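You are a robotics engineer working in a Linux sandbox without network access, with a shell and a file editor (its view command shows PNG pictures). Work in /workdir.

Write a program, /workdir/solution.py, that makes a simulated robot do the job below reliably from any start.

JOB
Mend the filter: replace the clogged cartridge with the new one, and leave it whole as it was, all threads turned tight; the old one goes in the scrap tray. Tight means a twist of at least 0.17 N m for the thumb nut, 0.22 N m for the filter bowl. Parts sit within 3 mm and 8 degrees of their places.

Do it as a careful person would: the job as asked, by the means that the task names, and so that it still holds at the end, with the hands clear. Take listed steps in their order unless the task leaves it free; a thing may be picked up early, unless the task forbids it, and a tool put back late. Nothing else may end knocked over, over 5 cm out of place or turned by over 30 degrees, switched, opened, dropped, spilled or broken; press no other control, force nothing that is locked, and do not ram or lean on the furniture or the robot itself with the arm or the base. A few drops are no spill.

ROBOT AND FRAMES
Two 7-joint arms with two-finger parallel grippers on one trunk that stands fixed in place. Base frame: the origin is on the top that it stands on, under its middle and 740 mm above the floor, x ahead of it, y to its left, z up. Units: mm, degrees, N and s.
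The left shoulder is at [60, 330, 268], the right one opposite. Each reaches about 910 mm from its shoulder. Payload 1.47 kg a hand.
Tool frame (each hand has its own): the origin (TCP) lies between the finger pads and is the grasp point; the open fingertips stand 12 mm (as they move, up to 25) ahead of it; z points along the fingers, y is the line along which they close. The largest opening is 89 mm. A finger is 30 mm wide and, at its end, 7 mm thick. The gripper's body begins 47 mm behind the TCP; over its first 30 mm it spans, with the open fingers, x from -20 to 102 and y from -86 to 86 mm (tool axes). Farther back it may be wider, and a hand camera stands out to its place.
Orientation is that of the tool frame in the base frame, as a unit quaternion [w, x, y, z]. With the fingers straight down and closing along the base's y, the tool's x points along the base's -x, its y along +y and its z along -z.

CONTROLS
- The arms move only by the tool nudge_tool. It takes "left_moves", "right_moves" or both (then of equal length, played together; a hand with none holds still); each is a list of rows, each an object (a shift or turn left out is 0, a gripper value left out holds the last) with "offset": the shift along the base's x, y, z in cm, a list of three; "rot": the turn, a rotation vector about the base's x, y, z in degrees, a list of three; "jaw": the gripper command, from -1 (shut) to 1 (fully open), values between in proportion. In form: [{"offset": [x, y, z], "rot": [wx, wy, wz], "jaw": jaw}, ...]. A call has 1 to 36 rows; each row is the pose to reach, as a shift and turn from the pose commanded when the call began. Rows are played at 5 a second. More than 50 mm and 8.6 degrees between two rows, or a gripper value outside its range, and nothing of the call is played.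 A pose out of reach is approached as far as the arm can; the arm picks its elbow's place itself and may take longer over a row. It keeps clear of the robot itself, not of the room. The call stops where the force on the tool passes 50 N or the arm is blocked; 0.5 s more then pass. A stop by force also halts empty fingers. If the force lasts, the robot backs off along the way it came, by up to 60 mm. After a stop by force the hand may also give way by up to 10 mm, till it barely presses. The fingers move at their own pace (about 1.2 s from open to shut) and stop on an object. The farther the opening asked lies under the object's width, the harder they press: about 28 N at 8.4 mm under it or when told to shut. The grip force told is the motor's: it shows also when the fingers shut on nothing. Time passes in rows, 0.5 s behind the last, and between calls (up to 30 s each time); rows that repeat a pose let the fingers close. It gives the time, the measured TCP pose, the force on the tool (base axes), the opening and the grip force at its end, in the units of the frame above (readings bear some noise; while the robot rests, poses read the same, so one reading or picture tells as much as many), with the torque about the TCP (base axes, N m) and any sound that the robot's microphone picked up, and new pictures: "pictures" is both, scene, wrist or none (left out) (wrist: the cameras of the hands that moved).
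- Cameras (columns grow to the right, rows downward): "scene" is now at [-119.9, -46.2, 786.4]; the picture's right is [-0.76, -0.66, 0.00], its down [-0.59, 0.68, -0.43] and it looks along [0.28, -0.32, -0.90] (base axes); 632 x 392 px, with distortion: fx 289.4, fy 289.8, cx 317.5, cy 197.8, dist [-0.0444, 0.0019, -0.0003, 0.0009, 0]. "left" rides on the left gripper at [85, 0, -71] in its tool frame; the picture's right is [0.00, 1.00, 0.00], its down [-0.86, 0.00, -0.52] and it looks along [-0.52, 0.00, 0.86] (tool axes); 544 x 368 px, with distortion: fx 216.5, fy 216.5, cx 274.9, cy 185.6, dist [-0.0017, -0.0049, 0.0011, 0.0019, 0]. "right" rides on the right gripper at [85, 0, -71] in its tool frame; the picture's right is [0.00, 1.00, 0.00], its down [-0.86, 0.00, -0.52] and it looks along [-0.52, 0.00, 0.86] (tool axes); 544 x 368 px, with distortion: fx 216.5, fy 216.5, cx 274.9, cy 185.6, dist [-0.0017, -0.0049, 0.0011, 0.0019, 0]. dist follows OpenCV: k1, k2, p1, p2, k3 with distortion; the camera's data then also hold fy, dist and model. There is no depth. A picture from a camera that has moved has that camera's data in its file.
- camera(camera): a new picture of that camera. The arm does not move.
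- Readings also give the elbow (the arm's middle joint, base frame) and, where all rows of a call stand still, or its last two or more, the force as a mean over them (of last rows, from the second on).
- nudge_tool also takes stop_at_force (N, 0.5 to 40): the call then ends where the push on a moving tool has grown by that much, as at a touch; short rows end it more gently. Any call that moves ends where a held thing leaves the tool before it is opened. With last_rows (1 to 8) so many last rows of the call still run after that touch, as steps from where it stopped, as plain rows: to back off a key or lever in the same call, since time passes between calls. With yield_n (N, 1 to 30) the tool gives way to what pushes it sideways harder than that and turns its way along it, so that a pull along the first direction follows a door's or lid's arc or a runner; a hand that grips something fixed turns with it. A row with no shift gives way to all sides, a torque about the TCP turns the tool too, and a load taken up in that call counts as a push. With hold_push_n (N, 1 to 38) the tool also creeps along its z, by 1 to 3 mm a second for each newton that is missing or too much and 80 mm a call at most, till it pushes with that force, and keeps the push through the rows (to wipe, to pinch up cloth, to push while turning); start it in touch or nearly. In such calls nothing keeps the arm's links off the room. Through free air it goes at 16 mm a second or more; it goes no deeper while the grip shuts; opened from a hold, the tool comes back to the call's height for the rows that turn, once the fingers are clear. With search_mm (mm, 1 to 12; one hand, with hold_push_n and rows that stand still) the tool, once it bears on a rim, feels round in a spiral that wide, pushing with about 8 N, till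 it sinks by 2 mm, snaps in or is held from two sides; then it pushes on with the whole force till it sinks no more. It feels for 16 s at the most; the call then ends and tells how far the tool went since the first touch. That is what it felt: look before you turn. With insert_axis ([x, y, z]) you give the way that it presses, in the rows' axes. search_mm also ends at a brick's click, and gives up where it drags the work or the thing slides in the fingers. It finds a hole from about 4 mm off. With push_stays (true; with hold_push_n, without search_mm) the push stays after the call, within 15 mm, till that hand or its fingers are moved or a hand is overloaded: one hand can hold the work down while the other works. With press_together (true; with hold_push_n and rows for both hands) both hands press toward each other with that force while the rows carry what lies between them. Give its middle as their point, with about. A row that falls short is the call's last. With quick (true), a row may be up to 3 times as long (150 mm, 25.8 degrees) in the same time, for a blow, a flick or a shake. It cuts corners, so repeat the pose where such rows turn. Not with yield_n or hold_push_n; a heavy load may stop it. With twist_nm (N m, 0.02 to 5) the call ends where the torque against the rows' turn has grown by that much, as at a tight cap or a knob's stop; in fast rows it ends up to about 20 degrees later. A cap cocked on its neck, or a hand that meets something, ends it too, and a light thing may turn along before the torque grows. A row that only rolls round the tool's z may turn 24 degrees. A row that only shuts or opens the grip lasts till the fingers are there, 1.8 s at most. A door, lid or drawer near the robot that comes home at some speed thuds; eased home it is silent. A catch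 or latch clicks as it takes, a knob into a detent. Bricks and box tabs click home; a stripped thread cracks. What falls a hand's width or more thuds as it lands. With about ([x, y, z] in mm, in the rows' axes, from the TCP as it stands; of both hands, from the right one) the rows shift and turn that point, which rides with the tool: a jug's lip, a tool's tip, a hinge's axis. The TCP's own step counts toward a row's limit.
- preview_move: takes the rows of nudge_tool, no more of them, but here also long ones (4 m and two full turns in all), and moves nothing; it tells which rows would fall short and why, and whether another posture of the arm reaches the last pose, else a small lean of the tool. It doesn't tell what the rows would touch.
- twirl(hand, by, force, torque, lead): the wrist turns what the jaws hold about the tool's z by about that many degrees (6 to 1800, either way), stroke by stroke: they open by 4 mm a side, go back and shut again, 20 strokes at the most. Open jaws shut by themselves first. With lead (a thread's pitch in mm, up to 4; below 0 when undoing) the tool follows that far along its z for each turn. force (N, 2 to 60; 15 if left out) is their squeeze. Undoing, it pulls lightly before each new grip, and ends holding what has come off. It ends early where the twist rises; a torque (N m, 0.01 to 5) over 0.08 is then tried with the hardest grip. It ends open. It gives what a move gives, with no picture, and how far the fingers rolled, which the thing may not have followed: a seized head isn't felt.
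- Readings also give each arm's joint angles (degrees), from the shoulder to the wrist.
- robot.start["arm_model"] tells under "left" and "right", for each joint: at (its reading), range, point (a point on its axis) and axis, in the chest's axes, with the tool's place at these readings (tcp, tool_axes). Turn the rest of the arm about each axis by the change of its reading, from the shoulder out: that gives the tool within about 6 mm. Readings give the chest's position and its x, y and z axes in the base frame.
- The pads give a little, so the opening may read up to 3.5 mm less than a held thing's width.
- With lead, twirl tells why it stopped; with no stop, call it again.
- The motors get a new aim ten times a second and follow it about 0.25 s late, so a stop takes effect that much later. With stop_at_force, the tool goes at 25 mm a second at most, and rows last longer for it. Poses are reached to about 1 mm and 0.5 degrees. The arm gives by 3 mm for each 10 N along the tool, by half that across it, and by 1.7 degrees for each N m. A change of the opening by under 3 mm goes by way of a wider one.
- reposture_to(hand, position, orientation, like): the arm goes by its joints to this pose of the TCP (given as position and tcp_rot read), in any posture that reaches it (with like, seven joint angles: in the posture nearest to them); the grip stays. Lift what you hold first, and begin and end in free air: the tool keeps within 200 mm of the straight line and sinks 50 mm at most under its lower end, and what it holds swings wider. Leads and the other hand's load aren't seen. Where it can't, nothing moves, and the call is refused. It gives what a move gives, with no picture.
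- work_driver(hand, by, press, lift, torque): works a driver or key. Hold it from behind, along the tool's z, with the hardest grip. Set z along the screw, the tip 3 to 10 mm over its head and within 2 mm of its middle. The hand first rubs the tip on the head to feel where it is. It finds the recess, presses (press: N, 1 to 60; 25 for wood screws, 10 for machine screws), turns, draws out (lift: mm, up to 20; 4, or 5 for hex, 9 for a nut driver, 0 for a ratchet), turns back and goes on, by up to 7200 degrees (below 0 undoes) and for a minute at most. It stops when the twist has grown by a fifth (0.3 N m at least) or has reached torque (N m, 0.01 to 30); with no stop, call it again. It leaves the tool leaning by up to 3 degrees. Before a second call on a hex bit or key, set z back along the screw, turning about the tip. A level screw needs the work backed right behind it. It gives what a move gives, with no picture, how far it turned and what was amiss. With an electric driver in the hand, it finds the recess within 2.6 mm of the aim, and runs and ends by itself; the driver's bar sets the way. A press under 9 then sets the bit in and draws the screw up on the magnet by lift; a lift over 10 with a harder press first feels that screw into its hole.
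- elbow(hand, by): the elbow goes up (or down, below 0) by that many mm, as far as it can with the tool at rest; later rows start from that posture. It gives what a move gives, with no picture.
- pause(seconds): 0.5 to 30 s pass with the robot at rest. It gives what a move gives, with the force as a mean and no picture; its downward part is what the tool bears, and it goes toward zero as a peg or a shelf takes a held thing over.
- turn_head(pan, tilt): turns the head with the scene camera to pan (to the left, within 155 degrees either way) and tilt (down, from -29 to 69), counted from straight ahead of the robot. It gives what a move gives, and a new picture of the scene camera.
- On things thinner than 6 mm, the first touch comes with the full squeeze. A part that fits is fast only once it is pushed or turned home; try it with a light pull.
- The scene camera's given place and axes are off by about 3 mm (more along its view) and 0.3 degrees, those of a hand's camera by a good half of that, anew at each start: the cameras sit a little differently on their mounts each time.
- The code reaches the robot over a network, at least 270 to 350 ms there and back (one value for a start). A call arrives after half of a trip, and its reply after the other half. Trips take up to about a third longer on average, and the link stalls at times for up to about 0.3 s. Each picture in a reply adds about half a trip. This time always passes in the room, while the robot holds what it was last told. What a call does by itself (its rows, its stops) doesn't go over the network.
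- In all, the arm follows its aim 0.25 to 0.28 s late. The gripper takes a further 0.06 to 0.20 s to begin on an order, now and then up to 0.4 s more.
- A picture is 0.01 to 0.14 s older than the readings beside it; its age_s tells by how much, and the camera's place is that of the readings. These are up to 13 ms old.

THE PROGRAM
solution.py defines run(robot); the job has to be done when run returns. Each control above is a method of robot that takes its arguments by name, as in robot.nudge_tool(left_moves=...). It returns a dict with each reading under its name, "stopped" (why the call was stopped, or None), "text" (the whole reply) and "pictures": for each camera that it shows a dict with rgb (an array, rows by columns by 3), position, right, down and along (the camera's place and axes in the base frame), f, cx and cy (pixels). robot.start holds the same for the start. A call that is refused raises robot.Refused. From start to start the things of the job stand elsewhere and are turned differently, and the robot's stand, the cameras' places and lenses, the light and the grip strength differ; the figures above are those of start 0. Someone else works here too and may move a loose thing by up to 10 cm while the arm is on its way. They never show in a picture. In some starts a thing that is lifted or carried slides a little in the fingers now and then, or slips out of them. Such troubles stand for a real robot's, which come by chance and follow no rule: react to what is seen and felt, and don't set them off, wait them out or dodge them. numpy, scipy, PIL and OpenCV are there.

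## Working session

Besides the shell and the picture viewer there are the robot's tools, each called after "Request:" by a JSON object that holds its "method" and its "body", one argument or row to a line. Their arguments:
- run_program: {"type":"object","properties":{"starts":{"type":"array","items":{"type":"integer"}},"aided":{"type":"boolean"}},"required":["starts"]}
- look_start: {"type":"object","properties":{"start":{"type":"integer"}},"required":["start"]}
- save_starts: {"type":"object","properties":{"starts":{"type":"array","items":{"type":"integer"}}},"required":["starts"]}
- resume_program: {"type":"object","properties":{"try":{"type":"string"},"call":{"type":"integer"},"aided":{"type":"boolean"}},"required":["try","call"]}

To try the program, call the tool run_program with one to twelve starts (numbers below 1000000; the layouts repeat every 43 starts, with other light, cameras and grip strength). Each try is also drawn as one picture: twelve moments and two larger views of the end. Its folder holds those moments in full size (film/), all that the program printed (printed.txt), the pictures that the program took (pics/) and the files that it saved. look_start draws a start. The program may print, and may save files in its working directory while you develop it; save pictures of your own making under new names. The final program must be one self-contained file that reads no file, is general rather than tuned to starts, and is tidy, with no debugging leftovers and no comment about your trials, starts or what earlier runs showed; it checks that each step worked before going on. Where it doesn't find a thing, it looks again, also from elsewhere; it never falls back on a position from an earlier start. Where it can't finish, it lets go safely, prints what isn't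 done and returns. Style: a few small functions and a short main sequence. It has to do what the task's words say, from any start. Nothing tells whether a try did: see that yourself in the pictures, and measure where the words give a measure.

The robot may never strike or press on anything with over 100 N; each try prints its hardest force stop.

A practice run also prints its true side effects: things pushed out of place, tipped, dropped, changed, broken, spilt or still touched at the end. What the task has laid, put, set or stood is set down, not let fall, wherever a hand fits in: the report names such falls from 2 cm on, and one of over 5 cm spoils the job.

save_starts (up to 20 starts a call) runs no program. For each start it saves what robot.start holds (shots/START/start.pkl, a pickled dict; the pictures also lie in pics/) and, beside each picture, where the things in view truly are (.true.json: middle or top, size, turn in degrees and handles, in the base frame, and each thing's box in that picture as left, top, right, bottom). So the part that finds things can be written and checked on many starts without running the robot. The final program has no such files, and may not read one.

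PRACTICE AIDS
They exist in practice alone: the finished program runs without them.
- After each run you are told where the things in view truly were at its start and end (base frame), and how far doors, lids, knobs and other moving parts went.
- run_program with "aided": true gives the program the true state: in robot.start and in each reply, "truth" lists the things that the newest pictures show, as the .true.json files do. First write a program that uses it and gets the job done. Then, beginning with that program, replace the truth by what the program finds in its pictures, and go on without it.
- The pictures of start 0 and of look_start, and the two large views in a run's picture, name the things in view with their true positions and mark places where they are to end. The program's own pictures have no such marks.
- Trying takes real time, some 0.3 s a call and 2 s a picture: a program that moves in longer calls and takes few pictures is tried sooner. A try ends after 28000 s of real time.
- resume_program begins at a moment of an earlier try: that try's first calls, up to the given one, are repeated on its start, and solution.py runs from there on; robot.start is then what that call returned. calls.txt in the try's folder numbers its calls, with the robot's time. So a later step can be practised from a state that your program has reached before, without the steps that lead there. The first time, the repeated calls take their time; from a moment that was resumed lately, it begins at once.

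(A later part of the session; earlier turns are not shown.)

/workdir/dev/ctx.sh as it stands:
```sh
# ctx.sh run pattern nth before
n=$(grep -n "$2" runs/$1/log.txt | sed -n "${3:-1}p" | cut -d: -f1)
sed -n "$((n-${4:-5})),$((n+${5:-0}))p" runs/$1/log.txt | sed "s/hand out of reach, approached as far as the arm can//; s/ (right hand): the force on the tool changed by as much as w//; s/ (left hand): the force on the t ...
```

```bash
cd /workdir; cp -r src src_bak2; grep -H "TROUBLE\|BAD" runs/023*/log.txt | cut -c6-190; for n in "filter bowl" "thumb nut" "seal plate" "clogged" "new cart" "filter 0" "scrap"; do echo -n "$n: "; grep -h "^seen $n" runs/023*/log.txt | grep -o " [01]\.[0-9][0-9] " | sort -n | head -4 | tr -d '\n'; echo; done; grep -h "^top" runs/023*/log.txt | awk '{print $2,$NF}' | sort | awk '{a[$1]=a[$1]" "$2} END{for(k in a)print k,a[k]}'; for r in runs/023*; do echo -n "$r "; grep "twist_nm': 0.\(28\|42\|22\|3\)}" $r/log.txt | sed 's/.*Tz \([-0-9.]*\) w \([0-9.]*\) \([0-9.]*\).*twist_nm.: \([0-9.]*\)} \(.\{0,5\}\).*/[\4: Tz \1 grip \3 \5]/' | tr '\n' ' '; grep cpu $r/log.txt; done; ls runs/023_start1
```

```text
023_start0/log.txt:TROUBLE the fingers missed the seal plate
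023_start12/log.txt:TROUBLE the clogged cartridge is not in the left hand
023_start12/log.txt:TROUBLE the thumb nut is not in the left hand
023_start15/log.txt:seen scrap tray 0.73 [159.4 154.4   0. ]  [73.] err [9.4 4.4] tilt None BAD
023_start20/log.txt:seen filter bowl 0.32 [268.1 -69.4  59. ]   err [-1.9  0.6] tilt 0 BAD
023_start20/log.txt:TROUBLE the filter bowl is not where it was
023_start20/log.txt:seen filter bowl 0.33 [270.  -68.1  59. ]   err [0.  1.9] tilt 0 BAD
023_start20/log.txt:TROUBLE the filter bowl is not where it was
filter bowl:  0.32  0.33  0.38  0.42 
thumb nut:  0.72  0.72  0.72  0.72 
seal plate:  0.74  0.74  0.76  0.77 
clogged:  0.41  0.49  0.56  0.56 
new cart:  0.69  0.69  0.79  0.81 
filter 0:  0.44  0.45  0.47  0.48 
scrap:  0.60  0.62  0.63  0.63 
new  0.1 0.2 0.2 0.3 0.3 0.3 0.3 0.3 0.4 0.4 0.5 0.6
thumb  0.1 0.2 0.2 0.2 0.3 0.3 0.3 0.3 0.4 0.4 0.5 0.5
seal  0.1 0.1 0.1 0.2 0.3 0.3 0.3 0.3 0.3 0.3 0.3 0.4
filter  0.2 0.4 0.5 0.5 0.5 0.5 0.5 0.6 0.6 0.6 0.6 0.7
runs/023_start0 [0.28: Tz -0.11 grip 27.6 STOP ] [0.42: Tz -0.25 grip 27.6 STOP ] cpu 161.2
runs/023_start1 [0.28: Tz 0.0 grip 28.3 STOP ] [0.42: Tz -0.17 grip 27.5 STOP ] cpu 102.4
runs/023_start12 [0.28: Tz 0.0 grip 27.9 STOP ] [0.42: Tz -0.03 grip 27.7 STOP ] cpu 157.1
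runs/023_start14 [0.28: Tz -0.06 grip 27.7 STOP ] [0.42: Tz -0.31 grip 27.5 STOP ] cpu 97.5
runs/023_start15 [0.28: Tz -0.09 grip 27.7 STOP ] [0.42: Tz -0.2 grip 27.7 STOP ] cpu 106.3
runs/023_start19 [0.28: Tz -0.16 grip 27.5 STOP ] [0.42: Tz -0.21 grip 27.1 STOP ] cpu 89.0
runs/023_start20 [0.28: Tz -0.06 grip 27.7 STOP ] [0.42: Tz -0.28 grip 27.8 STOP ] cpu 120.7
runs/023_start24 [0.28: Tz -0.04 grip 27.7 STOP ] [0.42: Tz -0.14 grip 27.6 STOP ] cpu 84.6
runs/023_start3 [0.28: Tz -0.17 grip 28.2 STOP ] [0.42: Tz -0.22 grip 27.3 STOP ] cpu 90.9
runs/023_start6 [0.28: Tz -0.11 grip 28.0 STOP ] [0.42: Tz -0.2 grip 27.7 STOP ] cpu 146.1
runs/023_start8 [0.28: Tz -0.07 grip 28.5 STOP ] [0.42: Tz -0.28 grip 27.2 STOP ] cpu 100.0
runs/023_start9 [0.28: Tz -0.07 grip 28.1 STOP ] [0.42: Tz -0.15 grip 27.9 STOP ] cpu 114.9
calls.txt
film
film.png
log.txt
p007l.pkl
p011l.pkl
p020r.pkl
p023r.pkl
p027r.pkl
p093r.pkl
p102r.pkl
p106r.pkl
p110r.pkl
p194r.pkl
p203r.pkl
p207r.pkl
p210r.pkl
p219r.pkl
p237r.pkl
p241r.pkl
p245r.pkl
p258r.pkl
p264r.pkl
p268r.pkl
p271r.pkl
p276r.pkl
p286r.pkl
p290r.pkl
p293r.pkl
p299r.pkl
p306r.pkl
p316r.pkl
p325r.pkl
p328r.pkl
p330r.pkl
p336r.pkl
p342r.pkl
p352r.pkl
p363r.pkl
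p365r.pkl
p367r.pkl
p445r.pkl
p452r.pkl
p458r.pkl
p468r.pkl
p477r.pkl
p480r.pkl
p482r.pkl
p525r.pkl
p532r.pkl
pics
printed.txt
solution.py
```

View /workdir/runs/023_start12/film.png

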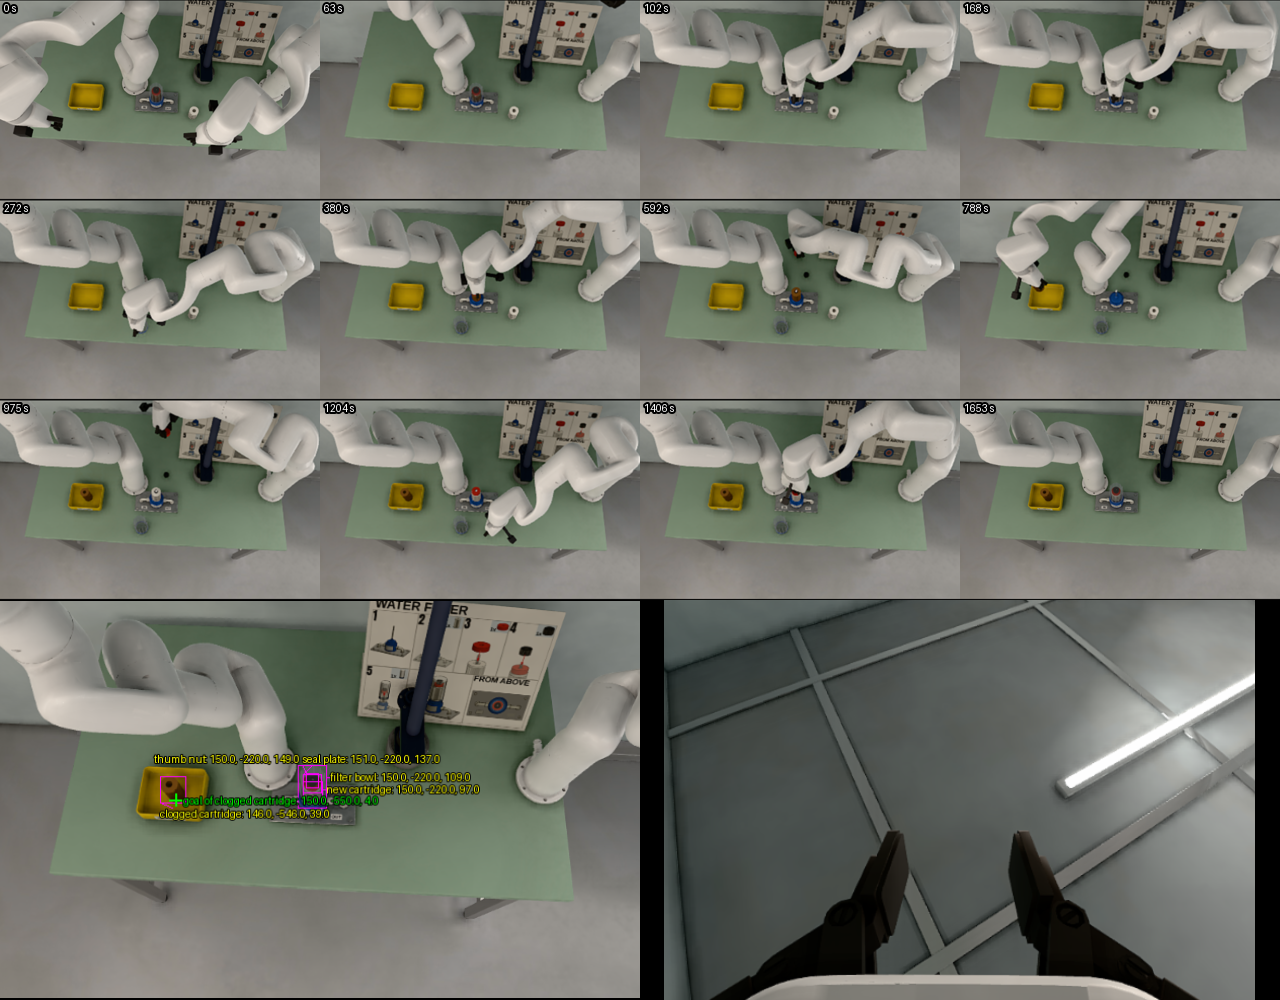

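```bash
cd /workdir; sh dev/ctx.sh 023_start0 TROUBLE 1 14 8 190; echo; sh dev/ctx.sh 023_start12 TROUBLE 1 5 8 190; echo;  sh dev/ctx.sh 023_start12 TROUBLE 2 9 12 190; echo; sh dev/ctx.sh 023_start1 "twist_nm': 0.28" 1 5 2 330; sh dev/ctx.sh 023_start12 "twist_nm': 0.42" 1 5 2 330
```

```text
328 t831 l to_axis<check_seat [ 0.1 -169.7 209.8] yaw-20 tilt0 F [-0.5 0.9 0.6] Tz 0.05 w 12.5 0.0 q [20.0, -90.0]
329 camera left peek<put_on<insist new c(0,-170,97 y-3 t0)
fetch seal plate left 22.4 45 [ 60.4 -24.1 7.6 151.8 3.9 52.3 85. ]
330 t837 l grip<pick<fetch<put_on [ 0.2 -169.8 209.6] yaw-20 tilt0 F [-0.2 0.1 0.1] Tz 0.0 w 56.2 0.1 q [20.0, -90.0]
331 t840 l repose<follow<travel<hover [113.9 -79.5 215.5] yaw-0 tilt2 F [-0.9 0.3 0.2] Tz -0.01 w 56.2 0.0 q [72, -10, 11, 130, 0, 60, 82] qerr1 
332 t841 l repose<follow<travel<hover [179.3 29.7 200. ] yaw20 tilt0 F [ 0.2 -0.6 0.4] Tz 0.01 w 56.2 0.1 q [60, -28, 7, 148, 4, 60, 85] qerr0 
333 t843 l repose<follow<travel<hover [180. 29.7 161.5] yaw20 tilt0 F [-0.5 0.5 0. ] Tz 0.05 w 56.2 0.0 q [60, -24, 8, 152, 4, 52, 85] qerr1 
334 camera left view<look_at<pick<fetch scrap(0,-500,4 y90 t0)
seen seal plate 0.83 [180. 29.4 5.5] err [-1. 0.4] tilt 0 
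335 t845 l pick<fetch [179.9 29.6 161.5] yaw20 tilt0 F [-0.8 0.2 -0.2] Tz 0.02 w 56.2 0.0 q [310.0, -140.0]
336 t851 l pick<fetch [180.3 30. 34.7] yaw20 tilt0 F [ 0.1 -0.5 0.1] Tz 0.03 w 56.2 0.0 q {saf: 4} [260.0, -90.0]
337 t853 l slide<pick<fetch<put_on [180. 28.5 25. ] yaw20 tilt0 F [-0.6 -1. -0.7] Tz -0.01 w 56.2 0.1 q {saf: 4} [260.0, -80.0]
338 t855 l roll<pick<fetch<put_on [180.9 28.9 25.1] yaw-25 tilt0 F [ 0.2 -0.5 0.1] Tz -0.01 w 56.2 0.0 q [210.0, -130.0]
339 t857 l grip<shut_on<pick<fetch [181. 29.1 25. ] yaw-25 tilt0 F [ 0. 0.1 -0. ] Tz 0.0 w 0.0 21.3 q [210.0, -130.0]
TROUBLE the fingers missed the seal plate
340 t858 l grip<retreat<insist [181.1 29.1 25.4] yaw-25 tilt0 F [0.1 0.4 0.8] Tz 0.01 w 14.0 0.1 q [210.0, -130.0]
341 t866 l slide<retreat<insist [179.7 29.1 205.1] yaw-25 tilt0 F [-0.7 -1. -0.1] Tz 0.01 w 14.0 0.0 q {saf: 12} [280.0, -190.0]
342 t869 l grip<look_around<<genexpr><search [179.6 29.1 204.9] yaw-25 tilt0 F [ 0. 0.2 -0.1] Tz 0.01 w 88.9 0.0 q [280.0, -190.0]
343 t870 l repose<follow<travel<hover [181.5 29.3 260.2] yaw0 tilt0 F [0.1 0. 1. ] Tz 0.02 w 88.9 0.1 q [70, -30, -1, 139, 0, 70, 69] qerr3 
344 camera left view<look_around<<genexpr><search seal (150,94,6 y86 t0)
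345 t872 l grip<look_around<<genexpr><search [181.3 29.4 259.7] yaw0 tilt0 F [-0.4 0. -0.1] Tz 0.0 w 88.9 0.0 q [300.0, -160.0]
346 t875 l repose<follow<travel<hover [181.1 29.2 259.5] yaw-75 tilt0 F [-0.6 -0.1 0.4] Tz 0.0 w 88.9 0.1 q [69, -30, -1, 139, 0, 70, -6] qerr2 
347 t877 l repose<follow<travel<hover [181. 29.1 260. ] yaw-150 tilt0 F [ 0. -0.4 0. ] Tz -0.03 w 88.9 0.1 q [72, -30, -3, 139, -2, 70, -80] qerr1 

292 t658 l repose<follow<travel<hover [270.5 69.9 190.2] yaw-140 tilt0 F [ 0.6 0.2 -1. ] Tz -0.03 w 40.1 26.9 q [48, -24, 3, 147, 1, 57, -90] qerr0 
293 camera left view<set_aside<fetch<scrap clogg(270,70,168 y130 t0) scrap(150,-550,4 y90 t0)
bare 48.0 48
294 t659 l stand<set_aside [270. 70. 191.4] yaw-140 tilt0 F [-0.2 0.4 0.5] Tz -0.01 w 40.1 26.9 q [140.0, -310.0]
295 t662 l slide<stand<set_aside<fetch [269.6 70.5 168.4] yaw-140 tilt0 F [ 0.6 0.2 -0.3] Tz 0.01 w 0.1 20.6 q [48, -22, 3, 149, 1, 53, -90] {saf: 3} STOP 8 (left hand): the held thing left 
TROUBLE the clogged cartridge is not in the left hand
296 t664 l grip<let_go<retreat<insist [269.7 70.5 168.2] yaw-140 tilt0 F [-0.2 -0.2 0.1] Tz -0.01 w 55.8 0.0 q [90.0, -310.0]
297 t668 l slide<retreat<insist [269.8 70.2 259. ] yaw-140 tilt0 F [-0.3 0. 0.3] Tz -0.01 w 55.8 0.0 q {saf: 12} [150.0, -310.0]
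298 t670 l grip<look_around<<genexpr><search [269.8 70.3 258.8] yaw-140 tilt0 F [-0.4 -0.1 0.2] Tz -0.01 w 88.9 0.2 q [150.0, -310.0]
299 t673 l repose<follow<travel<hover [270. 70.1 259.5] yaw-70 tilt0 F [ 0.8 -0.6 -1.9] Tz -0.01 w 88.9 0.0 q [48, -28, 3, 138, 1, 70, -20] qerr0 
300 t675 l repose<follow<travel<hover [270. 70.4 259.3] yaw-0 tilt0 F [ 0.1 -0.1 0.5] Tz 0.01 w 88.9 0.0 q [47, -28, 4, 138, 2, 70, 49] qerr1 
301 camera left view<look_around<<genexpr><search clogg(268,71,35 y108 t0)
302 t677 l grip<look_around<<genexpr><search [270. 70.4 259.3] yaw0 tilt0 F [ 0.2 -0.2 0.1] Tz 0.0 w 88.9 0.1 q [290.0, -170.0]
303 t680 l repose<follow<travel<hover [270.1 70.5 259.4] yaw-75 tilt0 F [ 0.6 0. -0.7] Tz 0.01 w 88.9 0.1 q [47, -28, 3, 138, 2, 70, -26] qerr0 

444 t1060 l roll<pick<fetch<put_on [ 8.4 -182.1 26.2] yaw-115 tilt0 F [1.1 1.6 0.5] Tz 0.01 w 38.4 0.1 q [190.0, 0.0]
445 t1061 l pick<fetch [ 7.3 -183.2 27.5] yaw-115 tilt0 F [-0.2 0.2 1.1] Tz -0.03 w 38.4 0.2 q [190.0, 0.0]
446 t1063 l grip<shut_on<pick<fetch [ 7.3 -183.1 27.4] yaw-115 tilt0 F [-0.1 0.1 0.1] Tz -0.01 w 24.5 27.6 q [190.0, 0.0]
447 t1067 l pick<fetch [ 8.3 -182.1 161.7] yaw-115 tilt0 F [-0.2 0.4 -0.2] Tz 0.02 w 24.5 27.6 q [190.0, -10.0]
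448 camera left peek<pick<fetch<put_on thumb(9,-181,141 y-96 t0)
 in hand thumb nut [-1.3 -0.1 0.3] tilt 0
over thumb nut left [-2.0, 0.5, 1.4, 0.5]
449 t1074 l slide<follow<travel<hover [ 1.6 -155.5 189.6] yaw-108 tilt9 F [-0.5 -0.5 -0.3] Tz -0.01 w 24.5 28.1 q [200.0, -20.0]
450 t1077 l slide<follow<travel<hover [ -2.6 -124.5 222.3] yaw-101 tilt18 F [-0.4 0.2 0.3] Tz -0.04 w 0.0 23.1 q [71, 14, 33, 101, -11, 85, 5] STOP 6 (left hand): the held thing left the too
TROUBLE the thumb nut is not in the left hand
451 t1078 l grip<let_go<retreat<insist [ -2.5 -124.6 222.1] yaw-101 tilt18 F [ 0. -0.2 0.1] Tz 0.03 w 41.2 0.1 q [220.0, -170.0]
452 t1080 l grip<look_around<<genexpr><search [ -2.3 -124.6 223.1] yaw-101 tilt18 F [0. 0.1 0.2] Tz -0.01 w 88.6 0.0 q [220.0, -170.0]
453 t1082 l repose<follow<travel<hover [ 0.2 -130.5 273.8] yaw-65 tilt4 F [0.1 0.1 0.7] Tz -0.02 w 88.6 0.0 q [68, -2, 31, 111, -3, 72, 35] qerr5 
454 t1085 l repose<follow<travel<hover [ 132.9 -133. 276.3] yaw17 tilt3 F [0. 0.4 0.1] Tz -0.01 w 88.6 0.1 q [58, 1, 23, 107, 0, 75, 98] qerr17 
455 t1087 l repose<follow<travel<hover [261.4 -97.1 284.7] yaw97 tilt7 F [-0.3 0.3 0.2] Tz 0.03 w 88.6 0.0 q [15, 4, 49, 104, 2, 78, 161] qerr1 
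456 t1088 l repose<follow<travel<hover [ -3.8 -124.5 260.2] yaw60 tilt0 F [-0.5 -0.2 0. ] Tz -0.02 w 88.6 0.2 q [24, -10, 70, 115, 10, 69, 150] qerr0 
457 camera left view<look_around<<genexpr><search thumb(49,-90,7 y-61 t0) scrap(150,-550,4 y90 t0)
458 t1090 l grip<look_around<<genexpr><search [ -2.7 -124.6 260.2] yaw60 tilt0 F [-0. -0. 0.3] Tz -0.01 w 88.6 0.0 q [330.0, -60.0]
459 t1092 l repose<follow<travel<hover [ -10.8 -162.6 301.3] yaw29 tilt8 F [ 0.1 -0.4 -0.6] Tz -0.03 w 88.6 0.0 q [28, -3, 67, 108, 9, 68, 121] qerr3 
460 t1095 l repose<follow<travel<hover [ 85.4 -127.3 263.9] yaw-67 tilt3 F [-0.4 0.5 -0.3] Tz 0.02 w 88.6 0.1 q [24, -8, 61, 116, 4, 68, 16] qerr3 
461 t1098 l repose<follow<travel<hover [173.5 -70.6 236.7] yaw-163 tilt12 F [-0.5 0.5 -0.4] Tz -0.01 w 88.6 0.0 q [17, -15, 58, 124, 2, 68, -89] qerr2 
462 t1100 l repose<follow<travel<hover [ -3.1 -124.6 259.7] yaw150 tilt0 F [-0.2 0.5 -0.1] Tz -0.01 w 88.6 0.0 q [26, -9, 68, 115, 9, 69, -119] qerr2 

439 t1030 r roll<turned_up_to<tighten<put_on [150.7 180.2 170.5] yaw21 tilt0 F [-0.8 -0.2 1.1] Tz -0.12 w 24.1 27.9 q {'twist_nm': 0.09} STOP 5 (right hand): the torque grew by the amount asked; the com [110.0, -80.0]
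440 t1032 r grip<turned_up_to<<genexpr><tighten [150.7 180.2 170.5] yaw21 tilt0 F [0. 0.1 0.1] Tz 0.0 w 39.2 0.0 q [110.0, -80.0]
441 t1034 r roll<to_axis<turned_up_to<<genexpr> [150.1 180.5 170.6] yaw75 tilt0 F [0.1 0.3 0. ] Tz 0.01 w 39.2 0.0 q [170.0, -20.0]
442 t1035 r to_axis<turned_up_to [150.6 180.3 170.6] yaw75 tilt0 F [-0.3 0. 0. ] Tz 0.02 w 39.2 0.0 q [170.0, -20.0]
443 t1037 r grip<shut_on<turned_up_to<<genexpr> [150.3 180.4 170.6] yaw75 tilt0 F [-0.4 0.1 0. ] Tz 0.04 w 24.8 28.2 q [170.0, -20.0]
444 t1042 r roll<turned_up_to<<genexpr><tighten [150.3 180.3 170.5] yaw60 tilt0 F [-1.5 0.8 0.6] Tz 0.0 w 24.8 28.3 q {'twist_nm': 0.28} STOP 9 (right hand): the torque grew by the amount asked; the com [150.0, -40.0]
445 camera right peek<tighten<put_on<insist seal (151,179,137 y67 t0) thumb(150,180,149 y81 t0)
446 t1044 r grip<tighten<put_on<insist [150.3 180.3 170.5] yaw60 tilt0 F [-0.2 0. 0.2] Tz -0.01 w 39.0 0.0 q [150.0, -40.0]
702 t1618 l roll<turned_up_to<tighten<put_on [ 149.1 -220.1 145.5] yaw16 tilt0 F [-1.3 -0.1 -0.1] Tz -0.15 w 56.3 27.2 q {'twist_nm': 0.09} STOP 6 (left hand): the torque grew by the amount asked; the comm [110.0, -100.0]
703 t1620 l grip<turned_up_to<<genexpr><tighten [ 149.5 -220. 145.5] yaw17 tilt0 F [-0.1 -0. 0.2] Tz 0.0 w 71.6 0.1 q [40.0, -100.0]
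704 t1621 l roll<to_axis<turned_up_to<<genexpr> [ 149.6 -220.1 145.6] yaw85 tilt0 F [0.2 0.9 0.5] Tz -0.01 w 71.6 0.0 q [110.0, -20.0]
705 t1622 l to_axis<turned_up_to [ 149.5 -220.1 145.6] yaw85 tilt0 F [ 0.4 -0.2 -0.2] Tz 0.0 w 71.6 0.0 q [110.0, -20.0]
706 t1625 l grip<shut_on<turned_up_to<<genexpr> [ 149.9 -220.5 146.5] yaw85 tilt0 F [ 0.2 -0.2 0. ] Tz -0.01 w 55.9 27.7 q [180.0, -20.0]
707 t1630 l roll<turned_up_to<<genexpr><tighten [ 149.8 -220.3 146.3] yaw67 tilt0 F [-0.5 0.5 0. ] Tz -0.03 w 55.9 27.7 q {'twist_nm': 0.42} STOP 12 (left hand): the torque grew by the amount asked; the com [160.0, -30.0]
708 camera left peek<tighten<put_on<insist filte(150,-220,109 y147 t0)
709 t1632 l grip<tighten<put_on<insist [ 149.8 -220.3 146.3] yaw67 tilt0 F [-0.2 0.2 0.1] Tz -0.01 w 71.6 0.0 q [90.0, -30.0]
```

```bash
cd /workdir; ls; wc -l src/*.py dev/log.py; cat dev/build.sh; cat dev/log.py
```

```text
dev
ov.py
ov0.png
ov1.png
ov2.png
ov3.png
ov4.png
pics
runs
shots
solution.py
src
src_bak1
src_bak2
start0
v.png
  142 src/1_body.py
  244 src/2_arm.py
  131 src/3_see.py
   80 src/4_things.py
  550 src/5_job.py
   82 dev/log.py
 1229 total
cd /workdir; cat src/1_body.py src/2_arm.py src/3_see.py src/4_things.py src/5_job.py dev/log.py > solution.py; python3 -c "exec(open('solution.py').read())"


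import pickle as _pk, time as _time, sys as _sys
np.set_printoptions(precision=1, suppress=True, linewidth=220)
HELP = False; SLIP = 0.0; PEEK = True
RNG = np.random.default_rng()
class Logged:
    def __init__(s, robot):
        s._r = robot; s.start = robot.start; s.Refused = robot.Refused; s.n = 0; s.truth = {}; s.f = open('log.txt', 'w'); s.np = 0; s.now = {}
        s.note(robot.start)
    def note(s, r):
        s.now.update({a: b for a, b in r.items() if a not in ('pictures', 'text')})
        for t in r.get('truth', []): s.truth[t['name']] = t
    def note_trouble(s, t): s.troubles = s.__dict__.get("troubles", 0) + 1
    def say(s, *a): print(*a, file=s.f, flush=True)
    def seen(s, thing, score, place, R, both=''):
        name = 'filter bowl' if thing.name == 'filter' else thing.name
        t = s.truth.get(name); both = both and np.round(np.array(both) * 100)
        if t is None:
            s.say('seen', thing.name, '%.2f' % score, place, 'lying' * int(R[2, 2] < .5), both, 'no truth'); return score, place, R
        mid = place + R[:, 2] * getattr(thing, 'height', 0) / 2
        true = np.array(t.get('centre', t.get('top'))) * [1, 1, 0] + [0, 0, mid[2]]
        err = mid - true; lying = 45 < (t.get('tilt') or 0) < 135
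        bad = np.linalg.norm(err) > (25 if thing is CARD else 10) or lying != (R[2, 2] < .5) or score < thing.likeness
        s.say('seen', thing.name, '%.2f' % score, mid, 'lying' * int(R[2, 2] < .5), both, 'err', err[:2], 'tilt', t.get('tilt'), 'BAD' * int(bad))
        if bad and HELP and not lying and thing is not CARD and t.get('centre', [0, 0, 0])[2] > 0:
            return 1, true * [1, 1, 0] + UP * (place[2] if R[2, 2] > .5 else 0), LEVEL
        return score, place, R
    def changes(s):
        now = {n: '%s(%d,%d,%d y%d t%d)' % (n[:5], *t.get('centre', t.get('top')), t.get('yaw', 0), t.get('tilt', 0)) for n, t in s.truth.items()}
        out = ' '.join(v for n, v in now.items() if s.__dict__.get('last', {}).get(n) != v); s.last = now
        return out
    def peek(s, arm):
        if not PEEK: return
        s.camera(camera=arm.name)
        t = s.truth.get(arm.held.name) if arm.held else None
        if t: s.say('   in hand', t['name'], (np.array(t['centre']) - arm.position) @ arm.rotation - [0, 0, arm.held.hold - arm.held.height / 2], 'tilt', t['tilt'])
    def __getattr__(s, name):
        def f(**k):
            s.n += 1; t0 = _time.time()
            fr = _sys._getframe(1); names = []
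            while fr and len(names) < 7:
                if fr.f_code.co_name not in ('call', 'nudge', '<lambda>', 'run', '<module>', '_run_code', '_run_module_code', 'run_path', '_run_module_as_main', 'real_run'): names.append(fr.f_code.co_name)
                fr = fr.f_back
            where = '<'.join(names[:4])
            h = k.get('hand') or k.get('camera') or ('left' if 'left_moves' in k else 'right')
            me = _sys._getframe(1).f_locals.get('self'); rows = k.get(h + '_moves')
            if SLIP and rows and me.held and len(rows) >= 8 and not {'hold_push_n', 'twist_nm'} & set(k) and k.get('stop_at_force') not in (3, 8) and 'roll' not in names and RNG.random() < SLIP:
                i = RNG.integers(2, len(rows) - 2); jaw = 2 * (me.held.width + 5) / 89 - 1
                k[h + '_moves'] = rows[:i] + [dict(row, jaw=jaw) for row in rows[i:i + 4]]
                s._r.nudge_tool(**k); s._r.pause(seconds=0.5)
                r = s._r.nudge_tool(**{h + '_moves': [dict(jaw=jaw)]}); s.note(r)
                s.say('INJECT', me.held.name, where, r[h + '_position'])
                return dict(r, stopped='the held thing left the tool')
            try: r = getattr(s._r, name)(**k)
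            except s.Refused as e:
                s.say(s.n, name, where, 'REFUSED', e); raise
            s.note(r)
            for c, p in r.get('pictures', {}).items():
                s.np += 1
                _pk.dump(dict(pic=p, cam=c, call=s.n, where=where, now=dict(s.now), known=dict(s.truth)), open(f'p{s.n:03d}{c[0]}.pkl', 'wb'))
            if h + '_position' in r and name != 'camera':
                R = Rotation.from_quat(np.roll(r[h + '_tcp_rot'], -1)).as_matrix()
                opts = {a: b for a, b in k.items() if a not in ('left_moves', 'right_moves', 'hand', 'position', 'orientation', 'like')}
                extra = {a: b for a, b in r.items() if not a.startswith(('left_', 'right_', 'chest', 'head', 'stop', 'left joints', 'right joints')) and a not in ('t', 'text', 'truth', 'pictures')}
                s.say(s.n, f"t{r['t']:.0f}", h[0], where, np.array(r[h + '_position']), 'yaw%.0f tilt%.0f' % (np.degrees(np.arctan2(R[1, 0], R[0, 0])), np.degrees(np.arccos(min(1, -R[2, 2])))),
                      'F', np.array(r.get(h + '_mean force', r[h + '_contact_force'])), 'Tz', r[h + '_torque'][2], 'w', r[h + '_gripper_width'], r[h + '_grip_force'],
                      'q', np.round(r[h + '_joint angles']).astype(int).tolist() if name == 'reposture_to' or extra else '', ('qerr%.0f' % abs(np.array(k['like']) - r[h + '_joint angles']).max()) if 'like' in k else '',
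                      opts or '', (r['stopped'] or '')[:75].replace('stopped in row', 'STOP'), str(extra)[:230] if extra else '', r.get(h + " joints allow a turn about the tool's z of", ''))
            else:
                s.say(s.n, name, h, where, s.changes() if name == 'camera' else r['text'][:300])
            return r
        return f
real_run = run
def run(robot):
    global LOG
    LOG = Logged(robot)
    t0 = _time.process_time()
    try: real_run(LOG); LOG.say('END')
    except Exception as e:
        import traceback; LOG.say('CRASH', traceback.format_exc()); print('CRASH', repr(e)[:200])
    finally: LOG.say('cpu', round(_time.process_time() - t0, 1))
```

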